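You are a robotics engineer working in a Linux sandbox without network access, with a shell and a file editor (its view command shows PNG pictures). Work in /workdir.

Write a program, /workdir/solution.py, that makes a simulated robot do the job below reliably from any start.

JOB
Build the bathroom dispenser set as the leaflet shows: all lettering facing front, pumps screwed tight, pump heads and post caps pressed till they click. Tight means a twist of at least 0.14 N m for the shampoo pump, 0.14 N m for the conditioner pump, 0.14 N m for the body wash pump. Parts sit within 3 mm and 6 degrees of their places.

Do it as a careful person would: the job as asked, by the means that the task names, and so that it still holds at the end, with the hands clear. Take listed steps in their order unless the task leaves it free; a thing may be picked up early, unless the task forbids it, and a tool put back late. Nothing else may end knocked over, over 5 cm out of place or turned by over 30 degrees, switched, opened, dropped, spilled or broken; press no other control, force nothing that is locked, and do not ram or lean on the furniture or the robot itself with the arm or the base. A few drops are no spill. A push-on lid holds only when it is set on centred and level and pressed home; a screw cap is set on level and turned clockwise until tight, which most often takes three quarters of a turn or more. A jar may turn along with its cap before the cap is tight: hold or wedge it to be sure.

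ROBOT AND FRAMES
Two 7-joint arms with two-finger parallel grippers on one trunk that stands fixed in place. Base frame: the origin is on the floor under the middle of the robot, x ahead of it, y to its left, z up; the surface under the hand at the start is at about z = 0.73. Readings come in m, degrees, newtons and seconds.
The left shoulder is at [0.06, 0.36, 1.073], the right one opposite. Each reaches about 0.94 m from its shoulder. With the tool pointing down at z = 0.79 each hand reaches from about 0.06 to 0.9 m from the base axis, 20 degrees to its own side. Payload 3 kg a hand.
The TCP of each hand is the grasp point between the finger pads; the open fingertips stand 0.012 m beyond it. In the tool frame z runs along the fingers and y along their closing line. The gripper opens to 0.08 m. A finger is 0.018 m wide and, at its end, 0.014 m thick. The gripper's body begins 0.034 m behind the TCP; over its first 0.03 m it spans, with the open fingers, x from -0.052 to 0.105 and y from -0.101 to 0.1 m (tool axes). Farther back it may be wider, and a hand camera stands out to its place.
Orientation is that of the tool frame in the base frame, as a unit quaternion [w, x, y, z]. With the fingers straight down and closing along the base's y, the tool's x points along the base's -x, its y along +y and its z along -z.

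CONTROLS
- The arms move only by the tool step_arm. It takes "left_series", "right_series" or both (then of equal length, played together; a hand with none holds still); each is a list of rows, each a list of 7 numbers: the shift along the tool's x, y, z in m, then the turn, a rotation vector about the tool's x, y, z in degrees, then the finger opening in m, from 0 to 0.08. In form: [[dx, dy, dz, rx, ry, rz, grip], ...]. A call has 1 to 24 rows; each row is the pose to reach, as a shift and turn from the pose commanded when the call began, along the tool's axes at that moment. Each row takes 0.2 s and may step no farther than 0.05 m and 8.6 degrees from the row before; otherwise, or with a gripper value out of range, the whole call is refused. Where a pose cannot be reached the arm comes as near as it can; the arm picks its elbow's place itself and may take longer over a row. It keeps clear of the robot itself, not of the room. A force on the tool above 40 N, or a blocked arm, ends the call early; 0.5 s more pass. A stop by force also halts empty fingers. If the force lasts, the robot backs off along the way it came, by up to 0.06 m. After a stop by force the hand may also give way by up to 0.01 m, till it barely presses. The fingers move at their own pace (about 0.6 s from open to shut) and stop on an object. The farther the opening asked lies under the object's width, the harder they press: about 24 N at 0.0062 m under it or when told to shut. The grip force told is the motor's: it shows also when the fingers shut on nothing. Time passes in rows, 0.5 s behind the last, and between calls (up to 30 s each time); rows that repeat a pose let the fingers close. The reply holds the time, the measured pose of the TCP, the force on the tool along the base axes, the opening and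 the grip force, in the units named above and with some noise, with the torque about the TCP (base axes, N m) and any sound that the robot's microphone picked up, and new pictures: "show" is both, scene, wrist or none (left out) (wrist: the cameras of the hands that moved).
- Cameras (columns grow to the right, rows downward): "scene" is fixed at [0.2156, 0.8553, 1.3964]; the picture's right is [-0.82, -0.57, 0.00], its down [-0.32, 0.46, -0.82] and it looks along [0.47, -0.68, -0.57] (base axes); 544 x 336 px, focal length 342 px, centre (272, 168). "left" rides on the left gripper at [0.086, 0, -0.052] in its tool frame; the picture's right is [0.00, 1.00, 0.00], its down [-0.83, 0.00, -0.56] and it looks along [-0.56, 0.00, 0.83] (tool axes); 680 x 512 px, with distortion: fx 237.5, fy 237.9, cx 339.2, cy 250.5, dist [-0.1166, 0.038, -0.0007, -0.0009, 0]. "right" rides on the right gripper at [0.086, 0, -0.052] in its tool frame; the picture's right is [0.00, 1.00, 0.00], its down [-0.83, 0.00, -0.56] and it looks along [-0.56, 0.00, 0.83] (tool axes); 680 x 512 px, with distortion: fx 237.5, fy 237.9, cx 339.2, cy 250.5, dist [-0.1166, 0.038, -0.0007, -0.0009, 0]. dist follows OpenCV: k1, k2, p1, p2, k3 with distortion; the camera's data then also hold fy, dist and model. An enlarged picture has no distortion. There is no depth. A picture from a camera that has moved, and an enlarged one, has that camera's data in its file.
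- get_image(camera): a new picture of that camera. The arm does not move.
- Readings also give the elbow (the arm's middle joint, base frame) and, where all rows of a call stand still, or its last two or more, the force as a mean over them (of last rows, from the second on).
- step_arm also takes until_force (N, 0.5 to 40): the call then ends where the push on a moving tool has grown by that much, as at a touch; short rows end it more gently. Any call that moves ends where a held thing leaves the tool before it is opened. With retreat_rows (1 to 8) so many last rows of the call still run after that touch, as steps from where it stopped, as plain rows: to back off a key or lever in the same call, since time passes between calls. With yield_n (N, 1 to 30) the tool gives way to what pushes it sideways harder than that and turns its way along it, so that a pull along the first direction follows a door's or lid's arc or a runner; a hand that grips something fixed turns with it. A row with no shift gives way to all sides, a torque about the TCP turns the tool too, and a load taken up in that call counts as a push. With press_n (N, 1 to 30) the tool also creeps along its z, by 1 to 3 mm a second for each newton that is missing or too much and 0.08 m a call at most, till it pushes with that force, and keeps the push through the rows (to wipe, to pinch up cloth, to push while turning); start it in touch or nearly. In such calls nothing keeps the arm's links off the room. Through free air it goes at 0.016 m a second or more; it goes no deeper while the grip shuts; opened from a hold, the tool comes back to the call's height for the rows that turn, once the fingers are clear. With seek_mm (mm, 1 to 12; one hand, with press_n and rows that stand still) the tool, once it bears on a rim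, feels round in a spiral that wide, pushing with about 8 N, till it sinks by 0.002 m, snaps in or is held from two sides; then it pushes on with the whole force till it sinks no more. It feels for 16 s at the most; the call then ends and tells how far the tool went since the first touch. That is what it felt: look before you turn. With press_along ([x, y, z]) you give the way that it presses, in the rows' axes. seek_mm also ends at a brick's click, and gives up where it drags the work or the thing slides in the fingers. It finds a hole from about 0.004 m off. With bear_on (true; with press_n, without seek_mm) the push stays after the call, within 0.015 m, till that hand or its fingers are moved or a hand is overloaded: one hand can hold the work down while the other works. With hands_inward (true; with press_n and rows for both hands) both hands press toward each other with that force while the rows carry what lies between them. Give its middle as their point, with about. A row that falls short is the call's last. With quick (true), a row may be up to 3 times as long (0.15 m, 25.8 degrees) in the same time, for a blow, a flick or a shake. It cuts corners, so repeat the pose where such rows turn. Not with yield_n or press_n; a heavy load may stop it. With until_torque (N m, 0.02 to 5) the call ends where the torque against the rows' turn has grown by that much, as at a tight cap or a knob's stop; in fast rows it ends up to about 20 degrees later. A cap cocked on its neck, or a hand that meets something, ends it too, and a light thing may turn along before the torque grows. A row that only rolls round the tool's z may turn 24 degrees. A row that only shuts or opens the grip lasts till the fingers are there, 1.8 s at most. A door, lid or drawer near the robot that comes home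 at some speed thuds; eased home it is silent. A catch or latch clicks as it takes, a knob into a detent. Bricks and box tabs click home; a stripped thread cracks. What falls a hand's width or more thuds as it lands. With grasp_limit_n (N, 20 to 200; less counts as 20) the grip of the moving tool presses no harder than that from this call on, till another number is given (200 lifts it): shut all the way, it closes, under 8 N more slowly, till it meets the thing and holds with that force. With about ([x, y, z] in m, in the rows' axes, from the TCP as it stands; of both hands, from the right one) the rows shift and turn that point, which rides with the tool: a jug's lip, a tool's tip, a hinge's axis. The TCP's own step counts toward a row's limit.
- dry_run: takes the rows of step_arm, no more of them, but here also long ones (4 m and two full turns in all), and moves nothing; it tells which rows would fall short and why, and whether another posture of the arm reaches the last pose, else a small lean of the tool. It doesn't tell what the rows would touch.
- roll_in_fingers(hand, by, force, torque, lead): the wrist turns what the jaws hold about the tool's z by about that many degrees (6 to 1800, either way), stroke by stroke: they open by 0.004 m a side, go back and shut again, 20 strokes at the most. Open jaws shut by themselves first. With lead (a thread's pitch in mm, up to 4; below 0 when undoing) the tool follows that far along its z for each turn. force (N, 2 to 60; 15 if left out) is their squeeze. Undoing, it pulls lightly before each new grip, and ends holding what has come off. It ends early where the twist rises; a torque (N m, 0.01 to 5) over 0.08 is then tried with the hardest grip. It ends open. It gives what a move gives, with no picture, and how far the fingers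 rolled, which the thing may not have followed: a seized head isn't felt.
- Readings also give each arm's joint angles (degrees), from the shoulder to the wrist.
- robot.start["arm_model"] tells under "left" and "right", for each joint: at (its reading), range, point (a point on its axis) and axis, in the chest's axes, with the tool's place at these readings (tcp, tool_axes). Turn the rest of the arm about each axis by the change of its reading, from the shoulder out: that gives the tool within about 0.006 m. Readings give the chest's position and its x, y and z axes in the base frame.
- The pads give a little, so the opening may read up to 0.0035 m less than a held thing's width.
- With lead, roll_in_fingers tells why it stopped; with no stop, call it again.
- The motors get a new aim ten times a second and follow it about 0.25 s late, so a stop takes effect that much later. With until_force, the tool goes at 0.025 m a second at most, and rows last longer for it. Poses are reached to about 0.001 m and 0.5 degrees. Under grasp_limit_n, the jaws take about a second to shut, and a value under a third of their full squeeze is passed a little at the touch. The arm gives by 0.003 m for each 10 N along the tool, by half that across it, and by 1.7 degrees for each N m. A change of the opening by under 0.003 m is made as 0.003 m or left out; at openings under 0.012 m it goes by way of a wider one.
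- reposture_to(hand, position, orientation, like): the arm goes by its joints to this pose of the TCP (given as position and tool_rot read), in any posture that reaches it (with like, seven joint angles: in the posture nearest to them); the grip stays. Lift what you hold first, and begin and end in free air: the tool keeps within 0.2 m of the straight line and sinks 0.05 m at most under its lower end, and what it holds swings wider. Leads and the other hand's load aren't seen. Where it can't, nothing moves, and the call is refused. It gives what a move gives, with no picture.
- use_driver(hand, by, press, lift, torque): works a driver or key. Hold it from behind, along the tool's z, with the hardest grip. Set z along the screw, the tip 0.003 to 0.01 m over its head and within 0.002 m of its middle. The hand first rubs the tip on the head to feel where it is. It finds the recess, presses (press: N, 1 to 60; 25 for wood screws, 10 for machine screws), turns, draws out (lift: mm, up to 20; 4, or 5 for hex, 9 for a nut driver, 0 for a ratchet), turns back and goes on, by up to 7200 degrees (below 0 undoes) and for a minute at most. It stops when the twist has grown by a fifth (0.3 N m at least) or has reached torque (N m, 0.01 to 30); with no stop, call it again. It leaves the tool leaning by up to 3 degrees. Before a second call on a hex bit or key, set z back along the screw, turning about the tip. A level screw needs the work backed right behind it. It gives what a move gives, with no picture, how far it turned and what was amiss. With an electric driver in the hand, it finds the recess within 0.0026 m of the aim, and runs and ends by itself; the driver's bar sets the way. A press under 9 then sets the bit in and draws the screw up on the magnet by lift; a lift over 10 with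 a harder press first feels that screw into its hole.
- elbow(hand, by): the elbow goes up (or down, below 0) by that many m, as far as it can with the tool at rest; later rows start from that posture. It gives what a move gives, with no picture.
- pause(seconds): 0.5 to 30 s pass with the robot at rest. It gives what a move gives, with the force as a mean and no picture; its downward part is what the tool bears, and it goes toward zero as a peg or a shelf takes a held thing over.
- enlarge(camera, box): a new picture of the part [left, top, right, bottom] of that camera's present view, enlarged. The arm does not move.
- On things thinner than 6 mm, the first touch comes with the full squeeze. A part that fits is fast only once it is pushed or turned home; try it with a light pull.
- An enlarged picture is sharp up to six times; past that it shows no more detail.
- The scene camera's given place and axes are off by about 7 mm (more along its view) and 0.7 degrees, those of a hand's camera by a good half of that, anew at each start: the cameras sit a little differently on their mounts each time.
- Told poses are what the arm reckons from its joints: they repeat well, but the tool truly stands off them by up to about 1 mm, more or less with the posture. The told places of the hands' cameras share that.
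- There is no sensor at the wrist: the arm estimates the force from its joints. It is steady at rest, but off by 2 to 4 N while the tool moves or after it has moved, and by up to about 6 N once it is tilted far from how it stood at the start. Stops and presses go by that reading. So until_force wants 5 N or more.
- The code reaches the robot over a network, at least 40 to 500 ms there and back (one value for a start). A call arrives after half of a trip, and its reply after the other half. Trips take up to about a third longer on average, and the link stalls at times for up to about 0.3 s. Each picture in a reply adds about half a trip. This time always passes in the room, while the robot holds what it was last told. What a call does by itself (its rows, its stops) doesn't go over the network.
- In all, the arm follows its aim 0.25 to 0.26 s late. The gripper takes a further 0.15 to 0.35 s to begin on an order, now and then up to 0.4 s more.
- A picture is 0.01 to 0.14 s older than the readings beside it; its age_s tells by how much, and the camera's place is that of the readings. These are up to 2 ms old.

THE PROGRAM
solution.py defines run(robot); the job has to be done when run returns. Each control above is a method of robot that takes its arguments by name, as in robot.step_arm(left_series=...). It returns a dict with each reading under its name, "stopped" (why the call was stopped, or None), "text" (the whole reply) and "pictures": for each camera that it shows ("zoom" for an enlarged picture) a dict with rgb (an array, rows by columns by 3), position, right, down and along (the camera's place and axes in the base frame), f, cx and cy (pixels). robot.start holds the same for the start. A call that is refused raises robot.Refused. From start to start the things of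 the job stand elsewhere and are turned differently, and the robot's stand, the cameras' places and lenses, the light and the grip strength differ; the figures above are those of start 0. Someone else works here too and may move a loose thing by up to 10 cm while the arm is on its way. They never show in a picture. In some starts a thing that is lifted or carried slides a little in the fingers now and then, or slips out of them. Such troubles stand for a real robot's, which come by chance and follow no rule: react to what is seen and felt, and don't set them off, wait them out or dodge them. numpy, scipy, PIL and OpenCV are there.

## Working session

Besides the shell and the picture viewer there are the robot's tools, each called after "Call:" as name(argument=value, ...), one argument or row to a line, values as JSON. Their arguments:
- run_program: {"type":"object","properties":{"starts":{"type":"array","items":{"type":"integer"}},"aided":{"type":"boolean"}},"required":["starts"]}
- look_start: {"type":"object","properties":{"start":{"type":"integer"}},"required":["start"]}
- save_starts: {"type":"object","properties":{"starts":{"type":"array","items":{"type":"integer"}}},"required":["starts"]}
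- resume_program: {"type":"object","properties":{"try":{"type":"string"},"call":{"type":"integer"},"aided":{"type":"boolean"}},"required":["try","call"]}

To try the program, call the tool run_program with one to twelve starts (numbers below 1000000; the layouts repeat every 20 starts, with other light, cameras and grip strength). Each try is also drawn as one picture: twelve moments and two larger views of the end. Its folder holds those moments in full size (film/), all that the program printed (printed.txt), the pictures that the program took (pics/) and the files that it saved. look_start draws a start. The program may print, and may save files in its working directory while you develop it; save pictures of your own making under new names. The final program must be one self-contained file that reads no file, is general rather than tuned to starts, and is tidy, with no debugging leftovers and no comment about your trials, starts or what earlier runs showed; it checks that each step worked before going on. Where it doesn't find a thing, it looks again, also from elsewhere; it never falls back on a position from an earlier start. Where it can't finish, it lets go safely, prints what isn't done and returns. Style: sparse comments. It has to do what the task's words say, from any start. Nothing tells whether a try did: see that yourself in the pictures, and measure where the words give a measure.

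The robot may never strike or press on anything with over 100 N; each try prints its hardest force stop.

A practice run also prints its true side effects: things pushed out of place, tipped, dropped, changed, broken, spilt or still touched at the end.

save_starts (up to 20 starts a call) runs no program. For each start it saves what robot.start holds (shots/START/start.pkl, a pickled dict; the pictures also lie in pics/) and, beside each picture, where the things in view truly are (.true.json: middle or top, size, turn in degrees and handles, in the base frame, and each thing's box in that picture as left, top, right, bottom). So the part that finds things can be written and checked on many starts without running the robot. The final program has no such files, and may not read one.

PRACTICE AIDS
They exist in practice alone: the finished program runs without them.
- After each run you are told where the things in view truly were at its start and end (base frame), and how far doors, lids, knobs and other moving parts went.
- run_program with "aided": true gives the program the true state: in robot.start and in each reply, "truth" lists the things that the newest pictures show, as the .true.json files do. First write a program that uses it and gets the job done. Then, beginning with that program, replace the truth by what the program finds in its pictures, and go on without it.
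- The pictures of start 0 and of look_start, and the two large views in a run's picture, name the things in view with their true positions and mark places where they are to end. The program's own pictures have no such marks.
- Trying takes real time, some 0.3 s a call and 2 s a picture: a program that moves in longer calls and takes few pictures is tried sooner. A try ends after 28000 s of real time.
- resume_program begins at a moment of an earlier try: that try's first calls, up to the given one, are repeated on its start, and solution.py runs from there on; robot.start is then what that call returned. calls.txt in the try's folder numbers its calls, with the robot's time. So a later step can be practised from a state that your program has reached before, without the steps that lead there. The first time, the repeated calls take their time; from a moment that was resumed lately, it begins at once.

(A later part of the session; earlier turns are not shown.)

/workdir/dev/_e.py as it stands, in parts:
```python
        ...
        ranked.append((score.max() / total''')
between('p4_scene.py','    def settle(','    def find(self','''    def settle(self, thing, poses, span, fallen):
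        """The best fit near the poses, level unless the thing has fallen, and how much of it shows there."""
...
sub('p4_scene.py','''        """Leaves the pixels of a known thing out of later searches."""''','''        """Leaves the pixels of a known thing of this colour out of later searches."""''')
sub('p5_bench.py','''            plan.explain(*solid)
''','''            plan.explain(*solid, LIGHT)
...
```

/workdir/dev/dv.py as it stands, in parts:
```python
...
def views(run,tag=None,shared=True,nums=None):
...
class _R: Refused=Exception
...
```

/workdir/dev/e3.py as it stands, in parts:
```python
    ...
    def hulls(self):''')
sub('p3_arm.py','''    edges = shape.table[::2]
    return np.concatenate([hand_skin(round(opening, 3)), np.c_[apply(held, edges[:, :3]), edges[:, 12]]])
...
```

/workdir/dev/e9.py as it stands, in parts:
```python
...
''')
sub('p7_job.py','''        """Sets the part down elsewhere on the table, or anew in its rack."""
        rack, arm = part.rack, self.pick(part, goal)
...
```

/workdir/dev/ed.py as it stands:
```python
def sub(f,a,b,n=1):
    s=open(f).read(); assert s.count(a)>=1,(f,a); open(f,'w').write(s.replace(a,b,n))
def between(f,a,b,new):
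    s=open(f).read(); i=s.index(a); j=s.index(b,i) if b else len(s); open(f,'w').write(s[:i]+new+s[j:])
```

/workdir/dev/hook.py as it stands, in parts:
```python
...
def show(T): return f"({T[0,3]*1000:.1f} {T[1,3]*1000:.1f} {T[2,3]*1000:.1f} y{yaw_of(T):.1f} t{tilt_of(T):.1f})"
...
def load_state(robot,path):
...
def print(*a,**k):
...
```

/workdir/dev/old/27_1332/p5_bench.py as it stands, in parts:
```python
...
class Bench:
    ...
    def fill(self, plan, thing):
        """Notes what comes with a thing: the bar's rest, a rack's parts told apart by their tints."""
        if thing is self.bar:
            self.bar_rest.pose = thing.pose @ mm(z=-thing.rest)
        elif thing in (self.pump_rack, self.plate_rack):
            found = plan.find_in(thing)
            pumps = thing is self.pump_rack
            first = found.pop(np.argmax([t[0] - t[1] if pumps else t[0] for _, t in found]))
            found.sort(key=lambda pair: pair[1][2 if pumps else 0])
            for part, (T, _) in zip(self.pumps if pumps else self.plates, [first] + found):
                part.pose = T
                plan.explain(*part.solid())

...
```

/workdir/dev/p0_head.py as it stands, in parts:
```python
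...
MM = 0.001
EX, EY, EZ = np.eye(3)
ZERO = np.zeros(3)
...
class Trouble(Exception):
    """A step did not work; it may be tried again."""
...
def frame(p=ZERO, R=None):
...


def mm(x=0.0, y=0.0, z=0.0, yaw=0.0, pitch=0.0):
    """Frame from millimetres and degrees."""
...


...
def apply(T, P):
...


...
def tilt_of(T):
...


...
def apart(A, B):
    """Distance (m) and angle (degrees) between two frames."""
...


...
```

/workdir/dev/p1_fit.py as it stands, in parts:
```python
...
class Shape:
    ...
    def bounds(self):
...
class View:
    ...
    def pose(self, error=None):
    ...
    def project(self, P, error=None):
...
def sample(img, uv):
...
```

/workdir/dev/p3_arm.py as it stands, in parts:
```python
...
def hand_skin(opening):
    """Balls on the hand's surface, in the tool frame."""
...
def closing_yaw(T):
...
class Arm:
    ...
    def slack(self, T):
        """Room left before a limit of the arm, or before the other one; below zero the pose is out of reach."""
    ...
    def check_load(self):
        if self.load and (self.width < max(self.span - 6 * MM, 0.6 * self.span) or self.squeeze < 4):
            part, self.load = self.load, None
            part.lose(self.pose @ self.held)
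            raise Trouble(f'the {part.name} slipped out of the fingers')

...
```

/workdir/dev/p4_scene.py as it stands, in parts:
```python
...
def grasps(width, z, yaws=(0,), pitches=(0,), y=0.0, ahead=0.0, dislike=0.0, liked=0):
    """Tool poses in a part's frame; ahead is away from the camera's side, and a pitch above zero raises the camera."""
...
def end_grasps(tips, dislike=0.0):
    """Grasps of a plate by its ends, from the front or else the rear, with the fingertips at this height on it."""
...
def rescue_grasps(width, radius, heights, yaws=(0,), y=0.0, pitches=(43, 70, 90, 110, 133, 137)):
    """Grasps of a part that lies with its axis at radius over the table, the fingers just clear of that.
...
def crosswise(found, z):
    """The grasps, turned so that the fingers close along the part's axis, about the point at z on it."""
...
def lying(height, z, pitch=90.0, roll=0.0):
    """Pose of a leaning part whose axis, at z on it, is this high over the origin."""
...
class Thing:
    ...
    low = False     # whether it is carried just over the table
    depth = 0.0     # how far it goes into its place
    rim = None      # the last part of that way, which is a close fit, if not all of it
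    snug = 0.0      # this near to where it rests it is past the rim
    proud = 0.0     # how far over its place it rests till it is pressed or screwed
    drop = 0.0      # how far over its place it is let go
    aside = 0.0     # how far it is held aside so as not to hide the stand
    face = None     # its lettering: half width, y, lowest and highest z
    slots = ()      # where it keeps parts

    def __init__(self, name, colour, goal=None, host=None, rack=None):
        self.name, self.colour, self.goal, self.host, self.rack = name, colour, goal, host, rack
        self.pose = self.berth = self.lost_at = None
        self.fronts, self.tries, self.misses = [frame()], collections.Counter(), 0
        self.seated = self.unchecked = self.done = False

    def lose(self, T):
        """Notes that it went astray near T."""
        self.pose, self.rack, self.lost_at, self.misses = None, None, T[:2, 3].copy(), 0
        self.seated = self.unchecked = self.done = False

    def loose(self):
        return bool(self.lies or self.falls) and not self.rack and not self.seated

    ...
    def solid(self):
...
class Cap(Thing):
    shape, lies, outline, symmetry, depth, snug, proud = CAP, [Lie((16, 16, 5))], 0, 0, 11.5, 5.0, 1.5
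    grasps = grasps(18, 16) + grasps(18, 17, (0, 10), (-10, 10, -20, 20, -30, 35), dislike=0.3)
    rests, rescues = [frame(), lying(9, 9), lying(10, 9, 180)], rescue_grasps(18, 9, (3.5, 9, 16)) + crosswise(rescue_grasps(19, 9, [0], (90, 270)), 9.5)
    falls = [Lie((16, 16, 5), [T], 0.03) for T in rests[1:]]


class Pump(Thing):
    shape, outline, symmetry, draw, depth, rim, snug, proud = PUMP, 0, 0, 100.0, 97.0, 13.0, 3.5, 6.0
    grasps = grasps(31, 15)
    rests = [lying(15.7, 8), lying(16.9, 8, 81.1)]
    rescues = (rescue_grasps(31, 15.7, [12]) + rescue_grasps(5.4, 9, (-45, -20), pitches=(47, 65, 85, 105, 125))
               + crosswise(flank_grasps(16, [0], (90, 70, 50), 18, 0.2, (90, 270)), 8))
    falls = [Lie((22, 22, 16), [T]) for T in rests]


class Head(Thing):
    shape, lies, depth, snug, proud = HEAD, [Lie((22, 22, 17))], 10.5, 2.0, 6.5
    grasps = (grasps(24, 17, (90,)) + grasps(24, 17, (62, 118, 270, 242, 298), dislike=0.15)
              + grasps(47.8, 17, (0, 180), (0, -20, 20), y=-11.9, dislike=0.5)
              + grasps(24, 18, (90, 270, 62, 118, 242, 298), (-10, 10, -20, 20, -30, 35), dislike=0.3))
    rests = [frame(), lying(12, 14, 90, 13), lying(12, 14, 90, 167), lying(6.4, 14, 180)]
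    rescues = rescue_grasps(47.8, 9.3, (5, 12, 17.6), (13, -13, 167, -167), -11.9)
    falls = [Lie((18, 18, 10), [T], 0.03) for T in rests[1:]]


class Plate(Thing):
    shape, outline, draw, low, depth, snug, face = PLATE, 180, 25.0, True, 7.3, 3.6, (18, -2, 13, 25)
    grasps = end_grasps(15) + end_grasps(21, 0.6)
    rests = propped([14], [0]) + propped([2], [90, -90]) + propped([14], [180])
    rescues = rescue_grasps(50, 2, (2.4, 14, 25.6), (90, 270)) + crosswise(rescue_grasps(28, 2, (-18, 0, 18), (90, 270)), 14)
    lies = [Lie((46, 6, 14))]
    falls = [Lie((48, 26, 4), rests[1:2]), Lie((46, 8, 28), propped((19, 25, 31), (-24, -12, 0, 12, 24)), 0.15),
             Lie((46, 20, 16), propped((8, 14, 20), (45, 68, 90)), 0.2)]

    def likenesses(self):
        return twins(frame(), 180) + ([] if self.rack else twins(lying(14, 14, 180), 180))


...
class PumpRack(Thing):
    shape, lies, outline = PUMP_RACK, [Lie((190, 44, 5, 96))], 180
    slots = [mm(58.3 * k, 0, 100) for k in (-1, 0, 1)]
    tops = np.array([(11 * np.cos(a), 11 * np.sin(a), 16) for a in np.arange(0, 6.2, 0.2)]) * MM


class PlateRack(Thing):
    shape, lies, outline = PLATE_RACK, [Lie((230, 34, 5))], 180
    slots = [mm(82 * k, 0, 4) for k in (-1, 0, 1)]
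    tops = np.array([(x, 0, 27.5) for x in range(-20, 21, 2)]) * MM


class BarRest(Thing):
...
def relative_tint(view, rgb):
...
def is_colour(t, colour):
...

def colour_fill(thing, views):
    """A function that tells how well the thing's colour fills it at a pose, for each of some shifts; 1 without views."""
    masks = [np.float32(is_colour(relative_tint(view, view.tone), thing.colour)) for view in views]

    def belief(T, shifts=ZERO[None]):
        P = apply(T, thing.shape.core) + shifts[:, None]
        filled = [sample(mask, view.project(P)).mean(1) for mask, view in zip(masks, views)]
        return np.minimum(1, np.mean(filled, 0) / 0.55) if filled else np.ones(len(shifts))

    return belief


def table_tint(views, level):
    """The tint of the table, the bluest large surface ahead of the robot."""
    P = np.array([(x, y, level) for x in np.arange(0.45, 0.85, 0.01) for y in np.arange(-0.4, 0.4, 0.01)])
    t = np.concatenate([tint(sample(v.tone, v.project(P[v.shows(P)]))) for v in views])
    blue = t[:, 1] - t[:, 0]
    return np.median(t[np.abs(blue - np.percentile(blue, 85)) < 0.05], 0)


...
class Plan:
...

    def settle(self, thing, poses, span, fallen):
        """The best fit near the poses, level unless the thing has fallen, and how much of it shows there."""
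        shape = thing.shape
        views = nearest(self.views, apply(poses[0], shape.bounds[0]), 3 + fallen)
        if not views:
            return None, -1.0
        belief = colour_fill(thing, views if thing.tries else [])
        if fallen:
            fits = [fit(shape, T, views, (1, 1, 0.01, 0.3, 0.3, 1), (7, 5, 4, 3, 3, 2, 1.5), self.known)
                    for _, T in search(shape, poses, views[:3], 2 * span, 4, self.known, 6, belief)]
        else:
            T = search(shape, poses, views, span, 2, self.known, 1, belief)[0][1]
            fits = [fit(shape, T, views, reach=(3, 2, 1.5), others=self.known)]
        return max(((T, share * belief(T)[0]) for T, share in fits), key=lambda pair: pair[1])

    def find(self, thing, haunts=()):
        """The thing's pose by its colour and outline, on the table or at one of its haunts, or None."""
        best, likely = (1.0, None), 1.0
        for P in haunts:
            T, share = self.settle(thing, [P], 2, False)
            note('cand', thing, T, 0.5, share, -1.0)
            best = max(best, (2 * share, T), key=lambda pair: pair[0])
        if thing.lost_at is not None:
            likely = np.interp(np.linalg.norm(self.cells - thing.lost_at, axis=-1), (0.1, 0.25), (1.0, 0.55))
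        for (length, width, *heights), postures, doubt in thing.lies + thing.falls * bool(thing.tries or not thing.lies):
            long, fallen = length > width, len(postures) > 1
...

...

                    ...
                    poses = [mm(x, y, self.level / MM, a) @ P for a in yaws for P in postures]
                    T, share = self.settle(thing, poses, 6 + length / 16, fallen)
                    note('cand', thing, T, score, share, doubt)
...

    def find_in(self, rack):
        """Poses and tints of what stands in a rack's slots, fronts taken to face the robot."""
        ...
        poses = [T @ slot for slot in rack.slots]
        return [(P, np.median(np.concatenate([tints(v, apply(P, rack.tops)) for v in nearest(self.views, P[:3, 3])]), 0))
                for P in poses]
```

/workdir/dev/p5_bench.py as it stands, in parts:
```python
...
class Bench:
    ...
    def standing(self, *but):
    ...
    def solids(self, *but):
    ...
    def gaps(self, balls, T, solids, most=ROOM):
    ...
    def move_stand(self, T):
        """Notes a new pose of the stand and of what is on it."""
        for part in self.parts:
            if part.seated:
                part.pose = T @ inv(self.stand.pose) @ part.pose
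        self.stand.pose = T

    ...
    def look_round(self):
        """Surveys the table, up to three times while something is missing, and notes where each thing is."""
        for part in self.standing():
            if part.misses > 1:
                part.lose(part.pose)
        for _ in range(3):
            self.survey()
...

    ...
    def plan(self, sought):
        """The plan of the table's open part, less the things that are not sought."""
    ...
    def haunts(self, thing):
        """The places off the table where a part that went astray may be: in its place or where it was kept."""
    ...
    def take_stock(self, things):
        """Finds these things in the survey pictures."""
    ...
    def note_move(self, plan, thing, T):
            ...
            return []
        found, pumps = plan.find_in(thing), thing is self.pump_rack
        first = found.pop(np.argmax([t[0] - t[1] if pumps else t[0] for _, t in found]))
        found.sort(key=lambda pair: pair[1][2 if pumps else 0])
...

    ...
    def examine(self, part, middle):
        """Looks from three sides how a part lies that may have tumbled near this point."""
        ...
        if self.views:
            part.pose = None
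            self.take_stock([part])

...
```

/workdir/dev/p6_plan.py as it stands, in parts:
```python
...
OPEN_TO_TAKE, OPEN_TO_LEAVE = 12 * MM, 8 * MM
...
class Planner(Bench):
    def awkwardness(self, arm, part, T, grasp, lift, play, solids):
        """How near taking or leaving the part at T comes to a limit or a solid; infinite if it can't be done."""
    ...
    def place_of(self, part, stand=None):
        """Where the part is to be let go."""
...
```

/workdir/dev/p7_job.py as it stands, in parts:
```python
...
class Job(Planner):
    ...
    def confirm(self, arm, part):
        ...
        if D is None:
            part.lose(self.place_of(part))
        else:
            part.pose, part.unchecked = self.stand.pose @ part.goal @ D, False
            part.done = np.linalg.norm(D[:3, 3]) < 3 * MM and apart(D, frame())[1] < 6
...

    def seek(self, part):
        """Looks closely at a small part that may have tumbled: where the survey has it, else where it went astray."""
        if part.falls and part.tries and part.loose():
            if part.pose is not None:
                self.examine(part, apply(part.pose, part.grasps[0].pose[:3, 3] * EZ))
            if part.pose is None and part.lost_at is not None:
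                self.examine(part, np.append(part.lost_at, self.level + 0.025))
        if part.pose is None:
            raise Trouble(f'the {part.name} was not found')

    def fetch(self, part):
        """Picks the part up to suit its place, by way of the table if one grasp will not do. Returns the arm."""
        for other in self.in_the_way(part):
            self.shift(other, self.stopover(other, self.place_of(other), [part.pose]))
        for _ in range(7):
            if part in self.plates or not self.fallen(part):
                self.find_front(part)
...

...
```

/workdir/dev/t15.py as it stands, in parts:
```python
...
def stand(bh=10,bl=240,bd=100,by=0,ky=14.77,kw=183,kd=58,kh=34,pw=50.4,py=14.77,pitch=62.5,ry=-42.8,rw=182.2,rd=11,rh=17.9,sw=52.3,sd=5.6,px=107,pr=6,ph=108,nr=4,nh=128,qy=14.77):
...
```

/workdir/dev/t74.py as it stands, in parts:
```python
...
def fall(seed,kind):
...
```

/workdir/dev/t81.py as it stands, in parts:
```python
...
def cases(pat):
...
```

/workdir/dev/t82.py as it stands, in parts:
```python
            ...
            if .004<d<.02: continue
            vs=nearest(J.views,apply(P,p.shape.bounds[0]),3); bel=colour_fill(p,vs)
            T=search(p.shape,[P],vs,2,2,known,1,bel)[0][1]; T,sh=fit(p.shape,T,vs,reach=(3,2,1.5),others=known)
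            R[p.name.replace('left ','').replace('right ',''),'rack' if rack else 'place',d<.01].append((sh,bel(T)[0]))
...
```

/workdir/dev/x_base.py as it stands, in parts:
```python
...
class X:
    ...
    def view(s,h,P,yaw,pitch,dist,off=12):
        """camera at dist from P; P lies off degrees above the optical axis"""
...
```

View /workdir/pics/a.png

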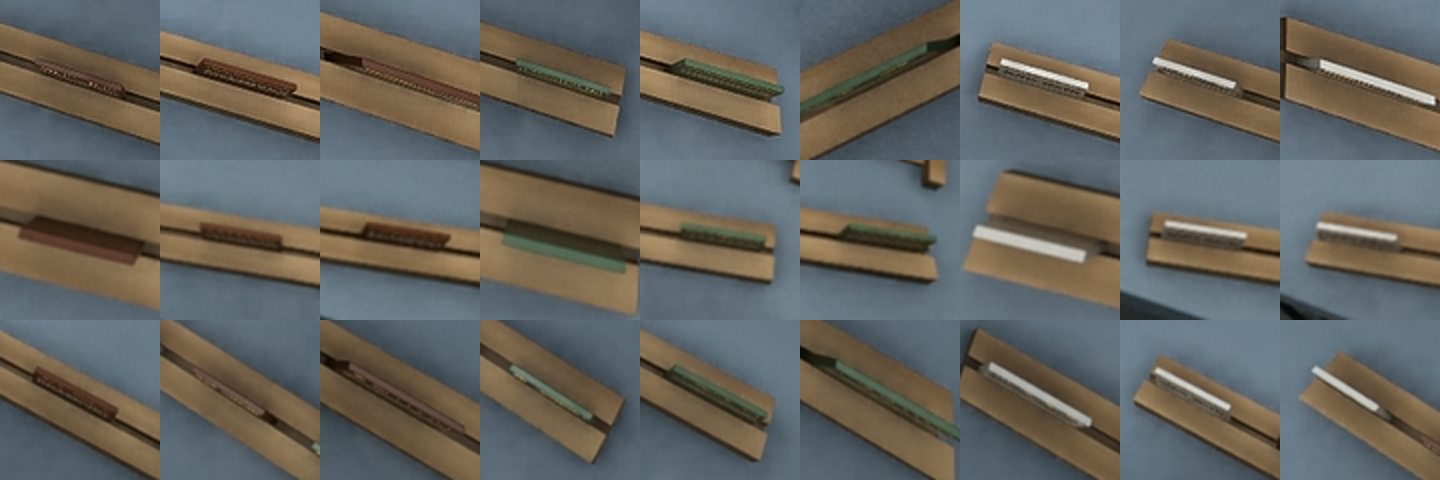

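```bash
cd /workdir/dev; python3 - <<'E'
from ed import *
between('p4_scene.py',"    def lose(self","    def loose(self",'''    def lose(self, point):
        """Forgets where it is; it went astray near the point, unless it was astray already."""
        self.pose, self.rack, self.misses = None, None, 0
        self.seated = self.unchecked = self.done = False
        if self.lost_at is None:
            self.lost_at = point[:2].copy()

''')
sub('p4_scene.py',"    slots = ()      # where it keeps parts\n","    tops = None     # points on its top, where the light leaves it its own colour\n    slots = ()      # where it keeps parts\n")
sub('p4_scene.py',"""    slots = [mm(58.3 * k, 0, 100) for k in (-1, 0, 1)]
    tops = np.array([(11 * np.cos(a), 11 * np.sin(a), 16) for a in np.arange(0, 6.2, 0.2)]) * MM
""","""    slots = [mm(58.3 * k, 0, 100) for k in (-1, 0, 1)]
""")
sub('p4_scene.py',"""    slots = [mm(82 * k, 0, 4) for k in (-1, 0, 1)]
    tops = np.array([(x, 0, 27.5) for x in range(-20, 21, 2)]) * MM
""","""    slots = [mm(82 * k, 0, 4) for k in (-1, 0, 1)]
""")
sub('p4_scene.py',"    grasps = grasps(31, 15)\n","    tops = np.array([(11 * np.cos(a), 11 * np.sin(a), 16) for a in np.arange(0, 6.2, 0.2)]) * MM\n    grasps = grasps(31, 15)\n")
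sub('p4_scene.py',"    grasps = end_grasps(15) + end_grasps(21, 0.6)\n","    tops = np.array([(x, 0, 27.5) for x in range(-20, 21, 2)]) * MM\n    grasps = end_grasps(15) + end_grasps(21, 0.6)\n")
between('p4_scene.py',"def colour_fill(","def table_tint(",'''def colour_fill(colour, points, views):
    """A function that tells how well the colour fills the points at a pose, for each of some shifts; 1 without views."""
    masks = [np.float32(is_colour(relative_tint(view, view.tone), colour)) for view in views]

    def belief(T, shifts=ZERO[None]):
        P = apply(T, points) + shifts[:, None]
        filled = [sample(mask, view.project(P)).mean(1) for mask, view in zip(masks, views)]
        return np.minimum(1, np.mean(filled, 0) / 0.55) if filled else np.ones(len(shifts))

    return belief


''')
sub('p4_scene.py',"def settle(self, thing, poses, span, fallen):","def settle(self, thing, poses, span, fallen=False, points=None):")
sub('p4_scene.py',"belief = colour_fill(thing, views if thing.tries else [])","belief = colour_fill(thing.colour, shape.core if points is None else points, views if thing.tries else [])")
sub('p4_scene.py',"self.settle(thing, [P], 2, False)","self.settle(thing, [P], 4, points=thing.tops)")
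sub('p4_scene.py',"def find_in(self, rack):","def find_in(self, rack, tops):")
sub('p4_scene.py',"apply(P, rack.tops)","apply(P, tops)")
sub('p5_bench.py',"""        found, pumps = plan.find_in(thing), thing is self.pump_rack
""","""        pumps = thing is self.pump_rack
        found = plan.find_in(thing, Pump.tops if pumps else Plate.tops)
""")
sub('p5_bench.py',"""        for part in self.standing():
            if part.misses > 1:
                part.lose(part.pose)
""","""        for part in self.parts:
            if part.pose is not None and (part.misses > 1 or part.lost_at is not None):
                part.lose(part.pose[:3, 3])
""")
sub('p5_bench.py',"            part.pose = None\n            self.take_stock([part])","            part.lose(middle)\n            self.take_stock([part])")
sub('p3_arm.py',"part.lose(self.pose @ self.held)","part.lose(apply(self.pose @ self.held, part.shape.bounds[0]))")
sub('p7_job.py',"part.lose(self.place_of(part))","part.lose(self.place_of(part)[:3, 3])")
sub('p7_job.py',"part.pose, part.unchecked = self.stand.pose @ part.goal @ D, False","part.pose, part.unchecked, part.lost_at = self.stand.pose @ part.goal @ D, False, None")
between('p7_job.py',"    def seek(self","    def fetch(self",'''    def seek(self, part):
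        """Looks closely at a small part that may have tumbled: where the survey has it, else where it went astray."""
        if part.falls and (part.tries and part.loose() or part.lost_at is not None):
            spots = [] if part.pose is None else [apply(part.pose, part.grasps[0].pose[:3, 3] * EZ)]
            if part.lost_at is not None:
                spots.append(np.append(part.lost_at, self.level + 0.025))
                near = [P[:3, 3] for P, _, _ in self.haunts(part) if np.linalg.norm(P[:2, 3] - part.lost_at) < 0.1]
                spots += [P for P in near[-1:] if P[2] > self.level + 0.05]
            for spot in spots:
                self.examine(part, spot)
                if part.pose is not None:
                    break
        if part.pose is None:
            raise Trouble(f'the {part.name} was not found')

''')
sub('t82.py',"bel=colour_fill(p,vs)","bel=colour_fill(p.colour,p.shape.core if p.tops is None else p.tops,vs)")
sub('t82.py',"vs,2,2,known","vs,4,2,known")
E
python3 t82.py 048 | grep 'plate\|pump.,'
```

```text
('body wash name plate', 'place', np.False_) 15 share 0.57 (0.46) fill 0.00 (0.00) both 0.00
('body wash name plate', 'place', np.True_) 4 share 0.71 (0.92) fill 1.00 (1.00) both 0.71
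('body wash name plate', 'rack', np.False_) 9 share 0.63 (0.46) fill 0.05 (0.02) both 0.03
('body wash name plate', 'rack', np.True_) 10 share 0.66 (0.88) fill 1.00 (1.00) both 0.66
('body wash pump', 'place', np.False_) 8 share 0.35 (0.29) fill 1.00 (1.00) both 0.33
('body wash pump', 'place', np.True_) 3 share 0.69 (0.79) fill 0.64 (1.00) both 0.51
('body wash pump', 'rack', np.False_) 3 share 0.18 (0.15) fill 0.04 (0.03) both 0.01
('body wash pump', 'rack', np.True_) 4 share 0.71 (0.82) fill 0.26 (0.30) both 0.21
('conditioner name plate', 'place', np.False_) 19 share 0.63 (0.51) fill 0.00 (0.00) both 0.00
('conditioner name plate', 'rack', np.False_) 2 share 0.51 (0.51) fill 0.06 (0.03) both 0.03
('conditioner name plate', 'rack', np.True_) 14 share 0.65 (0.76) fill 0.49 (0.69) both 0.36
('conditioner pump', 'place', np.False_) 2 share 0.23 (0.23) fill 0.00 (0.00) both 0.00
('conditioner pump', 'place', np.True_) 6 share 0.70 (0.92) fill 1.00 (1.00) both 0.70
('conditioner pump', 'rack', np.False_) 6 share 0.16 (0.15) fill 0.02 (0.00) both 0.00
('conditioner pump', 'rack', np.True_) 1 share 0.88 (0.88) fill 1.00 (1.00) both 0.88
('shampoo name plate', 'place', np.False_) 10 share 0.64 (0.57) fill 0.00 (0.00) both 0.00
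('shampoo name plate', 'place', np.True_) 9 share 0.62 (0.74) fill 1.00 (1.00) both 0.62
('shampoo name plate', 'rack', np.False_) 13 share 0.56 (0.44) fill 1.00 (0.80) both 0.56
('shampoo name plate', 'rack', np.True_) 5 share 0.55 (0.62) fill 0.94 (1.00) both 0.51
('shampoo pump', 'place', np.False_) 2 share 0.38 (0.28) fill 0.00 (0.00) both 0.00
('shampoo pump', 'place', np.True_) 5 share 0.69 (0.91) fill 1.00 (1.00) both 0.69
('shampoo pump', 'rack', np.False_) 5 share 0.24 (0.21) fill 1.00 (1.00) both 0.24
('shampoo pump', 'rack', np.True_) 1 share 0.78 (0.78) fill 1.00 (1.00) both 0.78
```

```bash
cd /workdir/dev; python3 - <<'E'
from ed import *
sub('p4_scene.py',"    tops = np.array([(11 * np.cos(a), 11 * np.sin(a), 16) for a in np.arange(0, 6.2, 0.2)]) * MM\n    grasps = grasps(31, 15)\n","    grasps = grasps(31, 15)\n")
sub('p4_scene.py',"""    slots = [mm(58.3 * k, 0, 100) for k in (-1, 0, 1)]
""","""    slots = [mm(58.3 * k, 0, 100) for k in (-1, 0, 1)]
    tops = np.array([(11 * np.cos(a), 11 * np.sin(a), 16) for a in np.arange(0, 6.2, 0.2)]) * MM
""")
sub('p4_scene.py',"""    slots = [mm(82 * k, 0, 4) for k in (-1, 0, 1)]
""","""    slots, tops = [mm(82 * k, 0, 4) for k in (-1, 0, 1)], Plate.tops
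""")
sub('p4_scene.py',"    tops = None     # points on its top, where the light leaves it its own colour\n","    tops = None     # points whose colour tells it, or what it keeps, from its rack\n")
sub('p4_scene.py',"def find_in(self, rack, tops):","def find_in(self, rack):")
sub('p4_scene.py',"apply(P, tops)","apply(P, rack.tops)")
sub('p5_bench.py',"""        pumps = thing is self.pump_rack
        found = plan.find_in(thing, Pump.tops if pumps else Plate.tops)
""","""        found, pumps = plan.find_in(thing), thing is self.pump_rack
""")
between('p4_scene.py',"def colour_fill(","def table_tint(",'''def colour_fill(colour, points, views):
    """A function that tells how well the colour fills the points at a pose, for each of some shifts."""
    masks = [np.float32(is_colour(relative_tint(view, view.tone), colour)) for view in views]

    def belief(T, shifts=ZERO[None]):
        P = apply(T, points) + shifts[:, None]
        filled = [sample(mask, view.project(P)).mean(1) for mask, view in zip(masks, views)]
        return np.minimum(1, np.mean(filled, 0) / 0.55)

    return belief


''')
sub('p4_scene.py','''def settle(self, thing, poses, span, fallen=False, points=None):
        """The best fit near the poses, level unless the thing has fallen, and how much of it shows there."""''','''def settle(self, thing, poses, span, points, fallen=False):
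        """The best fit near the poses, level unless the thing has fallen, and how much of it shows there:
        of its outline, and of its colour at the points, if any."""''')
sub('p4_scene.py',"belief = colour_fill(thing.colour, shape.core if points is None else points, views if thing.tries else [])","belief = None if points is None else colour_fill(thing.colour, points, views)")
sub('p4_scene.py',"return max(((T, share * belief(T)[0]) for T, share in fits)","return max(((T, share * (belief(T)[0] if belief else 1)) for T, share in fits)")
sub('p4_scene.py',"self.settle(thing, [P], 4, points=thing.tops)","self.settle(thing, [P], 4, thing.tops)")
sub('p4_scene.py',"self.settle(thing, poses, 6 + length / 16, fallen)","self.settle(thing, poses, 6 + length / 16, thing.shape.core if thing.tries else None, fallen)")
E
cat > t84.py <<'E'
from t74 import *
import t81
S,run,call=[c for c in t81.cases('048_start65') if c[2]==505][0]
J=load_state(dv._R(),sorted(glob.glob(run+'/state_*.pkl'),key=lambda f:abs(int(f.split('_')[-1][:-4])-506))[0]); J.__class__=Dry; J.out=[]
b=J.part=J.heads[0]; print(b.pose)
if b.pose is None: b.pose=mm(566.4,-142.6,750,-54.1,180)
print(show(b.pose),[ (t.name,round(J.gaps(b.shape.balls,b.pose,[t.solid()],.2)[0]*1000)) for t in J.standing(b) if apart(t.pose,b.pose)[0]<.2])
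for g in b.grasps+b.rescues:
  for arm in J.arms:
    a=J.awkwardness(arm,b,b.pose,g,b.draw,OPEN_TO_TAKE,J.solids(b))
    if np.isfinite(a): print(arm.side,show(g.pose),round(a,2),round(180-tilt_of(b.pose@g.pose)))
try: J.fetch(b)
except Trouble as t: J.out.append('FAIL')
print(J.out)
E
python3 t84.py
```

```text
[[ 5.78332798e-01 -8.15800941e-01 -3.97772863e-17  5.66509843e-01]
 [-8.15800941e-01 -5.78332798e-01  1.59128400e-16 -1.41404435e-01]
 [-1.52821608e-16 -5.95788252e-17 -1.00000000e+00  7.50027976e-01]
 [ 0.00000000e+00  0.00000000e+00  0.00000000e+00  1.00000000e+00]]
(566.51 -141.40 750.03 yaw -54.67 tilt 180.00) [('pump rack', 40), ('body wash bottle', 113), ('conditioner pump head', 87), ('body wash pump head', 130), ('right post cap', 138), ('body wash pump', 136)]
['FAIL']
```

```bash
cd /workdir/dev; (timeout 500 python3 t74.py heads 0 16 > /tmp/a.txt 2>&1 &) ; sleep 3; python3 - <<'E'
from ed import *
sub('p4_scene.py',"""    rescues = rescue_grasps(47.8, 9.3, (5, 12, 17.6), (13, -13, 167, -167), -11.9)
""","""    rescues = (rescue_grasps(47.8, 9.3, (5, 12, 17.6), (13, -13, 167, -167), -11.9)
               + crosswise(rescue_grasps(20.4, 12, [0], (90, 270), pitches=(60, 77, 90, 103, 120)), 10.2)
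               + grasps(24, 7, (90, 270, 62, 118, 242, 298), [180], dislike=0.5, liked=180))
""")
sub('p4_scene.py',"""    rests, rescues = [frame(), lying(9, 9), lying(10, 9, 180)], rescue_grasps(18, 9, (3.5, 9, 16)) + crosswise(rescue_grasps(19, 9, [0], (90, 270)), 9.5)
""","""    rests = [frame(), lying(9, 9), lying(10, 9, 180)]
    rescues = (rescue_grasps(18, 9, (3.5, 9, 16)) + crosswise(rescue_grasps(19, 9, [0], (90, 270)), 9.5)
               + grasps(18, 5, pitches=[180], dislike=0.5, liked=180))
""")
sub('p4_scene.py',"""    rescues = rescue_grasps(50, 2, (2.4, 14, 25.6), (90, 270)) + crosswise(rescue_grasps(28, 2, (-18, 0, 18), (90, 270)), 14)
""","""    rescues = (rescue_grasps(50, 2, (2.4, 14, 25.6), (90, 270), pitches=(43, 70, 90, 110, 133, 137, 160))
               + crosswise(rescue_grasps(28, 2, (-18, 0, 18), (90, 270)), 14))
""")
E
python3 t84.py | tail -4; timeout 500 python3 t74.py heads 0 16 | cut -c1-260; echo; cut -c1-260 /tmp/a.txt
```

```text
0 17 cond (162 -49.95 12 yaw -144.05 tilt 90) FAIL 3Traceback (most recent call last):
  File "/workdir/dev/t84.py", line 1, in <module>
    from t74 import *
  File "/workdir/dev/t74.py", line 2, in <module>
    from t28 import *
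  File "/workdir/dev/t28.py", line 1, in <module>
    from dv import *
  File "/workdir/dev/dv.py", line 2, in <module>
    for f in sorted(glob.glob('/workdir/dev/p[0-9]*_*.py')): exec(compile(open(f).read(),f,'exec'))
                                                             ~~~~^^^^^^^^^^^^^^^^^^^^^^^^^^^^^^^^^^
  File "/workdir/dev/p4_scene.py", line 151, in <module>
    class Cap(Thing):
    ...<5 lines>...
        falls = [Lie((16, 16, 5), [T], 0.03) for T in rests[1:]]
  File "/workdir/dev/p4_scene.py", line 156, in Cap
    + grasps(18, 5, pitches=[180], dislike=0.5, liked=180))
      ~~~~~~^^^^^^^^^^^^^^^^^^^^^^^^^^^^^^^^^^^^^^^^^^^^^^
TypeError: 'list' object is not callable
Traceback (most recent call last):
  File "/workdir/dev/t74.py", line 2, in <module>
    from t28 import *
  File "/workdir/dev/t28.py", line 1, in <module>
    from dv import *
  File "/workdir/dev/dv.py", line 2, in <module>
    for f in sorted(glob.glob('/workdir/dev/p[0-9]*_*.py')): exec(compile(open(f).read(),f,'exec'))
                                                             ~~~~^^^^^^^^^^^^^^^^^^^^^^^^^^^^^^^^^^
  File "/workdir/dev/p4_scene.py", line 151, in <module>
    class Cap(Thing):
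  File "/workdir/dev/p4_scene.py", line 156, in Cap
    + grasps(18, 5, pitches=[180], dislike=0.5, liked=180))
      ~~~~~~^^^^^^^^^^^^^^^^^^^^^^^^^^^^^^^^^^^^^^^^^^^^^^
TypeError: 'list' object is not callable
```

```bash
cd /workdir/dev; sed -i -E 's/(^|[^_a-z.])grasps\(/\1top_grasps(/g' p4_scene.py; grep -n 'top_grasps' p4_scene.py | wc -l; python3 t84.py | tail -4; timeout 400 python3 t74.py heads 0 16 | cut -c1-260; echo; cut -c1-260 /tmp/a.txt
```

```text
14
 [-1.52821608e-16 -5.95788252e-17 -1.00000000e+00  7.50027976e-01]
 [ 0.00000000e+00  0.00000000e+00  0.00000000e+00  1.00000000e+00]]
(566.51 -141.40 750.03 yaw -54.67 tilt 180.00) [('pump rack', 40), ('body wash bottle', 113), ('conditioner pump head', 87), ('body wash pump head', 130), ('right post cap', 138), ('body wash pump', 136)]
['FAIL']
0 17 cond (162 -49.95 12 yaw -144.05 tilt 90) FAIL 3
1 5 body (170.38 -104.82 12 yaw -179.08 tilt 90) [ r1.5 0/0 t90 @420,-164] [ r0.9 47/43 t0 @400,-150] [put l0.0 0/0 t0 @581,16] 54
2 16 sham (165.99 -74.06 20.40 yaw -76.91 tilt 180) FAIL 1
3 12 cond (162.90 93.96 12 yaw -102.08 tilt 90) [ r1.4 20/20 t90 @613,-318] [ r0.9 47/43 t0 @505,-109] [put l0.0 0/0 t0 @598,112] 23
4 14 body (167.43 -42.95 20.40 yaw -60.90 tilt 180) [ l1.3 43/47 t90 @546,-137] [ r1.1 20/20 t90 @526,-210] [ r0.7 47/43 t0 @553,-184] [put l0.0 0/0 t0 @596,-22] 28
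5 11 cond (203.87 -72.52 12 yaw 149.70 tilt 90) [ r1.5 20/20 t90 @586,-420] [ r0.8 47/43 t0 @553,-118] [put r0.0 0/0 t0 @634,28] 27
6 8 cond (61.27 150.44 12 yaw 14.82 tilt 90) FAIL 198

0 17 cond (162 -49.95 12 yaw -144.05 tilt 90) FAIL 3
1 5 body (170.38 -104.82 12 yaw -179.08 tilt 90) [ r1.5 0/0 t90 @420,-164] [ r0.9 47/43 t0 @400,-150] [put l0.0 0/0 t0 @581,16] 55
2 16 sham (165.99 -74.06 20.40 yaw -76.91 tilt 180) FAIL 1
3 12 cond (162.90 93.96 12 yaw -102.08 tilt 90) [ r1.4 20/20 t90 @613,-318] [ r0.9 47/43 t0 @505,-109] [put l0.0 0/0 t0 @598,112] 23
4 14 body (167.43 -42.95 20.40 yaw -60.90 tilt 180) [ l1.3 43/47 t90 @546,-137] [ r1.1 20/20 t90 @526,-210] [ r0.7 47/43 t0 @553,-184] [put l0.0 0/0 t0 @596,-22] 28
5 11 cond (203.87 -72.52 12 yaw 149.70 tilt 90) [ r1.5 20/20 t90 @586,-420] [ r0.8 47/43 t0 @553,-118] [put r0.0 0/0 t0 @634,28] 28
6 8 cond (61.27 150.44 12 yaw 14.82 tilt 90) FAIL 200
7 14 sham (195.28 40.98 12 yaw 19.26 tilt 90) FAIL 69
```

```bash
cd /workdir/dev; python3 - <<'E'
from ed import *
sub('p4_scene.py',"top_grasps(24, 7, (90, 270, 62, 118, 242, 298), [180], dislike=0.5, liked=180)","top_grasps(24, 5, (90, 270, 62, 118, 242, 298), (180, 155, 205), dislike=0.5, liked=180)")
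sub('p4_scene.py',"top_grasps(18, 5, pitches=[180], dislike=0.5, liked=180)","top_grasps(18, 4, pitches=(180, 155, 205), dislike=0.5, liked=180)")
E
python3 t84.py | tail -7; cat > t85.py <<'E'
from t74 import *
for seed in map(int,sys.argv[2:]):
  s,J,b=fall(seed,sys.argv[1]); print(seed,show(b.pose),show(J.stand.pose))
  sol=J.solids(b)+[(b.shape,b.pose)]; names=['table','wall','leaf']+[t.name for t in J.standing(b)]+['self']
  for g in b.rescues:
    T=b.pose@g.pose
    if tilt_of(T)<145: continue
    gaps=J.gaps(hand_skin(round(g.width+OPEN_TO_TAKE,3)),T,sol,.005)
    print('  ',g.width,round(180-tilt_of(T)),round(closing_yaw(T)),[round(a.slack(T),1) for a in J.arms],[(n,round(x*1000,1)) for n,x in zip(names,gaps) if x<.0003])
E
python3 t85.py heads 0 2 | cut -c1-200
```

```text
[[ 5.78332798e-01 -8.15800941e-01 -3.97772863e-17  5.66509843e-01]
 [-8.15800941e-01 -5.78332798e-01  1.59128400e-16 -1.41404435e-01]
 [-1.52821608e-16 -5.95788252e-17 -1.00000000e+00  7.50027976e-01]
 [ 0.00000000e+00  0.00000000e+00  0.00000000e+00  1.00000000e+00]]
(566.51 -141.40 750.03 yaw -54.67 tilt 180.00) [('pump rack', 40), ('body wash bottle', 113), ('conditioner pump head', 87), ('body wash pump head', 130), ('right post cap', 138), ('body wash pump', 136)]
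['FAIL']
0 (415.75 -35.32 742.00 yaw 95.95 tilt 90.00) (540.00 80.00 730.00 yaw -120.00 tilt 0.00)
   0.047799999999999995 20 -174 [np.float64(2.6), np.float64(2.8)] [('table', np.float64(0.3)), ('stand', np.float64(-7.6)), ('lock bar', np.float64(-9.8)), ('right post cap', np.float64(-13.0))]
   0.047799999999999995 32 -174 [np.float64(2.2), np.float64(2.3)] [('table', np.float64(-18.4)), ('stand', np.float64(-2.1)), ('lock bar', np.float64(-3.7))]
   0.047799999999999995 32 6 [np.float64(4.4), np.float64(2.3)] [('table', np.float64(-18.4)), ('lock bar', np.float64(-3.7))]
   0.047799999999999995 20 6 [np.float64(3.9), np.float64(2.8)] [('table', np.float64(0.3)), ('stand', np.float64(-7.6)), ('lock bar', np.float64(-9.8)), ('right post cap', np.float64(-13.0))]
   0.047799999999999995 20 -174 [np.float64(2.6), np.float64(2.8)] [('table', np.float64(0.3)), ('stand', np.float64(-8.5)), ('lock bar', np.float64(-11.7)), ('right post cap', np.float64(-11.7))]
   0.047799999999999995 32 -174 [np.float64(2.2), np.float64(2.3)] [('table', np.float64(-18.4)), ('stand', np.float64(0.1)), ('lock bar', np.float64(-5.0)), ('right post cap', np.float64(-2.4))]
   0.047799999999999995 32 6 [np.float64(4.4), np.float64(2.3)] [('table', np.float64(-18.4)), ('lock bar', np.float64(-5.0)), ('right post cap', np.float64(-2.4))]
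   0.047799999999999995 20 6 [np.float64(3.9), np.float64(2.8)] [('table', np.float64(0.3)), ('stand', np.float64(-8.5)), ('lock bar', np.float64(-11.7)), ('right post cap', np.float64(-11.7))]
   0.047799999999999995 20 -174 [np.float64(2.6), np.float64(2.9)] [('table', np.float64(0.3)), ('stand', np.float64(-10.9)), ('body wash bottle', np.float64(-0.5)), ('lock bar', np.float64(-11.7)), (
   0.047799999999999995 32 -174 [np.float64(2.1), np.float64(2.3)] [('table', np.float64(-18.4)), ('lock bar', np.float64(-6.0)), ('right post cap', np.float64(-5.5))]
   0.047799999999999995 32 6 [np.float64(4.4), np.float64(2.3)] [('table', np.float64(-18.4)), ('lock bar', np.float64(-6.0)), ('right post cap', np.float64(-5.5))]
   0.047799999999999995 20 6 [np.float64(3.9), np.float64(2.9)] [('table', np.float64(0.3)), ('stand', np.float64(-10.9)), ('body wash bottle', np.float64(-0.5)), ('lock bar', np.float64(-11.7)), ('ri
   0.047799999999999995 0 -174 [np.float64(2.8), np.float64(2.8)] [('table', np.float64(0.3)), ('stand', np.float64(-4.4)), ('lock bar', np.float64(-0.4))]
   0.047799999999999995 26 -174 [np.float64(2.3), np.float64(2.2)] [('table', np.float64(-18.4))]
   0.047799999999999995 26 6 [np.float64(3.6), np.float64(2.2)] [('table', np.float64(-18.4))]
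   0.047799999999999995 0 6 [np.float64(3.8), np.float64(2.8)] [('table', np.float64(0.3))]
   0.047799999999999995 0 -174 [np.float64(2.8), np.float64(2.8)] [('table', np.float64(0.3)), ('stand', np.float64(-4.2)), ('lock bar', np.float64(-4.5))]
   0.047799999999999995 26 -174 [np.float64(2.3), np.float64(2.2)] [('table', np.float64(-18.4))]
   0.047799999999999995 26 6 [np.float64(3.7), np.float64(2.2)] [('table', np.float64(-18.4))]
   0.047799999999999995 0 6 [np.float64(3.8), np.float64(2.8)] [('table', np.float64(0.3))]
   0.047799999999999995 0 -174 [np.float64(2.8), np.float64(2.8)] [('table', np.float64(0.3)), ('stand', np.float64(-4.8)), ('lock bar', np.float64(-6.8))]
   0.047799999999999995 26 -174 [np.float64(2.3), np.float64(2.2)] [('table', np.float64(-18.4))]
   0.047799999999999995 26 6 [np.float64(3.8), np.float64(2.2)] [('table', np.float64(-18.4))]
   0.047799999999999995 0 6 [np.float64(3.8), np.float64(2.8)] [('table', np.float64(0.3)), ('stand', np.float64(-0.2))]
   0.047799999999999995 20 -174 [np.float64(3.1), np.float64(2.8)] [('table', np.float64(0.3)), ('stand', np.float64(-5.5)), ('lock bar', np.float64(-6.1)), ('right post cap', np.float64(-0.1))]
   0.047799999999999995 32 -174 [np.float64(2.6), np.float64(2.2)] [('table', np.float64(-18.4))]
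   0.047799999999999995 32 6 [np.float64(3.1), np.float64(2.2)] [('table', np.float64(-18.4))]
   0.047799999999999995 20 6 [np.float64(3.4), np.float64(2.5)] [('table', np.float64(0.3))]
   0.047799999999999995 20 -174 [np.float64(3.0), np.float64(2.8)] [('table', np.float64(0.3)), ('stand', np.float64(-5.4)), ('lock bar', np.float64(-6.1)), ('right post cap', np.float64(-0.1))]
   0.047799999999999995 32 -174 [np.float64(2.5), np.float64(2.2)] [('table', np.float64(-18.4))]
   0.047799999999999995 32 6 [np.float64(3.2), np.float64(2.2)] [('table', np.float64(-18.4))]
   0.047799999999999995 20 6 [np.float64(3.5), np.float64(2.6)] [('table', np.float64(0.3))]
   0.047799999999999995 20 -174 [np.float64(3.0), np.float64(2.8)] [('table', np.float64(0.3)), ('stand', np.float64(-5.5)), ('lock bar', np.float64(-6.1)), ('right post cap', np.float64(-0.1))]
   0.047799999999999995 32 -174 [np.float64(2.5), np.float64(2.2)] [('table', np.float64(-18.4))]
   0.047799999999999995 32 6 [np.float64(3.3), np.float64(2.2)] [('table', np.float64(-18.4))]
   0.047799999999999995 20 6 [np.float64(3.6), np.float64(2.6)] [('table', np.float64(0.3)), ('stand', np.float64(-2.1))]
2 (467.18 -341.31 750.40 yaw -146.91 tilt 180.00) (480.00 -160.00 730.00 yaw -70.00 tilt 0.00)
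   0.024 0 -57 [np.float64(2.6), np.float64(-0.9)] [('pump rack', np.float64(-7.0)), ('lock bar', np.float64(-6.2)), ('right post cap', np.float64(-3.7))]
   0.024 0 123 [np.float64(2.8), np.float64(-0.9)] [('pump rack', np.float64(-7.0)), ('lock bar', np.float64(-6.2)), ('right post cap', np.float64(-3.7))]
   0.024 0 -29 [np.float64(2.8), np.float64(-0.9)] [('stand', np.float64(-2.4)), ('lock bar', np.float64(-6.2)), ('right post cap', np.float64(-6.5))]
   0.024 0 -85 [np.float64(1.2), np.float64(-0.9)] [('pump rack', np.float64(-4.8))]
   0.024 0 151 [np.float64(2.6), np.float64(-0.9)] [('stand', np.float64(-2.4)), ('lock bar', np.float64(-6.2)), ('right post cap', np.float64(-6.5))]
   0.024 0 95 [np.float64(2.8), np.float64(-0.9)] [('pump rack', np.float64(-4.8))]
   0.024 25 -57 [np.float64(2.0), np.float64(-0.4)] [('table', np.float64(0.1)), ('pump rack', np.float64(-7.8)), ('stand', np.float64(-7.7)), ('body wash bottle', np.float64(-11.1)), ('lock bar', np.
   0.024 25 123 [np.float64(3.6), np.float64(-3.0)] [('table', np.float64(0.1)), ('pump rack', np.float64(-7.1))]
   0.024 25 -29 [np.float64(2.1), np.float64(-0.6)] [('table', np.float64(0.1)), ('conditioner pump head', np.float64(-7.8))]
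   0.024 25 -85 [np.float64(0.6), np.float64(-0.4)] [('table', np.float64(0.1)), ('pump rack', np.float64(-7.9)), ('stand', np.float64(-7.4)), ('lock bar', np.float64(-3.2)), ('right post cap', np.flo
   0.024 25 151 [np.float64(2.4), np.float64(-2.7)] [('table', np.float64(0.1)), ('pump rack', np.float64(-7.1)), ('stand', np.float64(-2.4)), ('lock bar', np.float64(-4.7)), ('right post cap', np.flo
   0.024 25 95 [np.float64(3.1), np.float64(-2.8)] [('table', np.float64(0.1)), ('pump rack', np.float64(-7.1))]
   0.024 25 -57 [np.float64(3.0), np.float64(-3.0)] [('pump rack', np.float64(-7.1))]
   0.024 25 123 [np.float64(2.4), np.float64(-0.4)] [('pump rack', np.float64(-7.8)), ('stand', np.float64(-7.7)), ('body wash bottle', np.float64(-11.1)), ('lock bar', np.float64(-8.4)), ('right post
   0.024 25 -29 [np.float64(4.2), np.float64(-2.7)] [('pump rack', np.float64(-7.1)), ('stand', np.float64(-2.4)), ('lock bar', np.float64(-4.7)), ('right post cap', np.float64(-6.0))]
   0.024 25 -85 [np.float64(1.8), np.float64(-2.8)] [('pump rack', np.float64(-7.1))]
   0.024 25 151 [np.float64(2.1), np.float64(-0.6)] [('pump rack', np.float64(0.2))]
   0.024 25 95 [np.float64(3.0), np.float64(-0.4)] [('pump rack', np.float64(-7.9)), ('stand', np.float64(-5.6)), ('lock bar', np.float64(-3.2)), ('right post cap', np.float64(-7.0))]
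```

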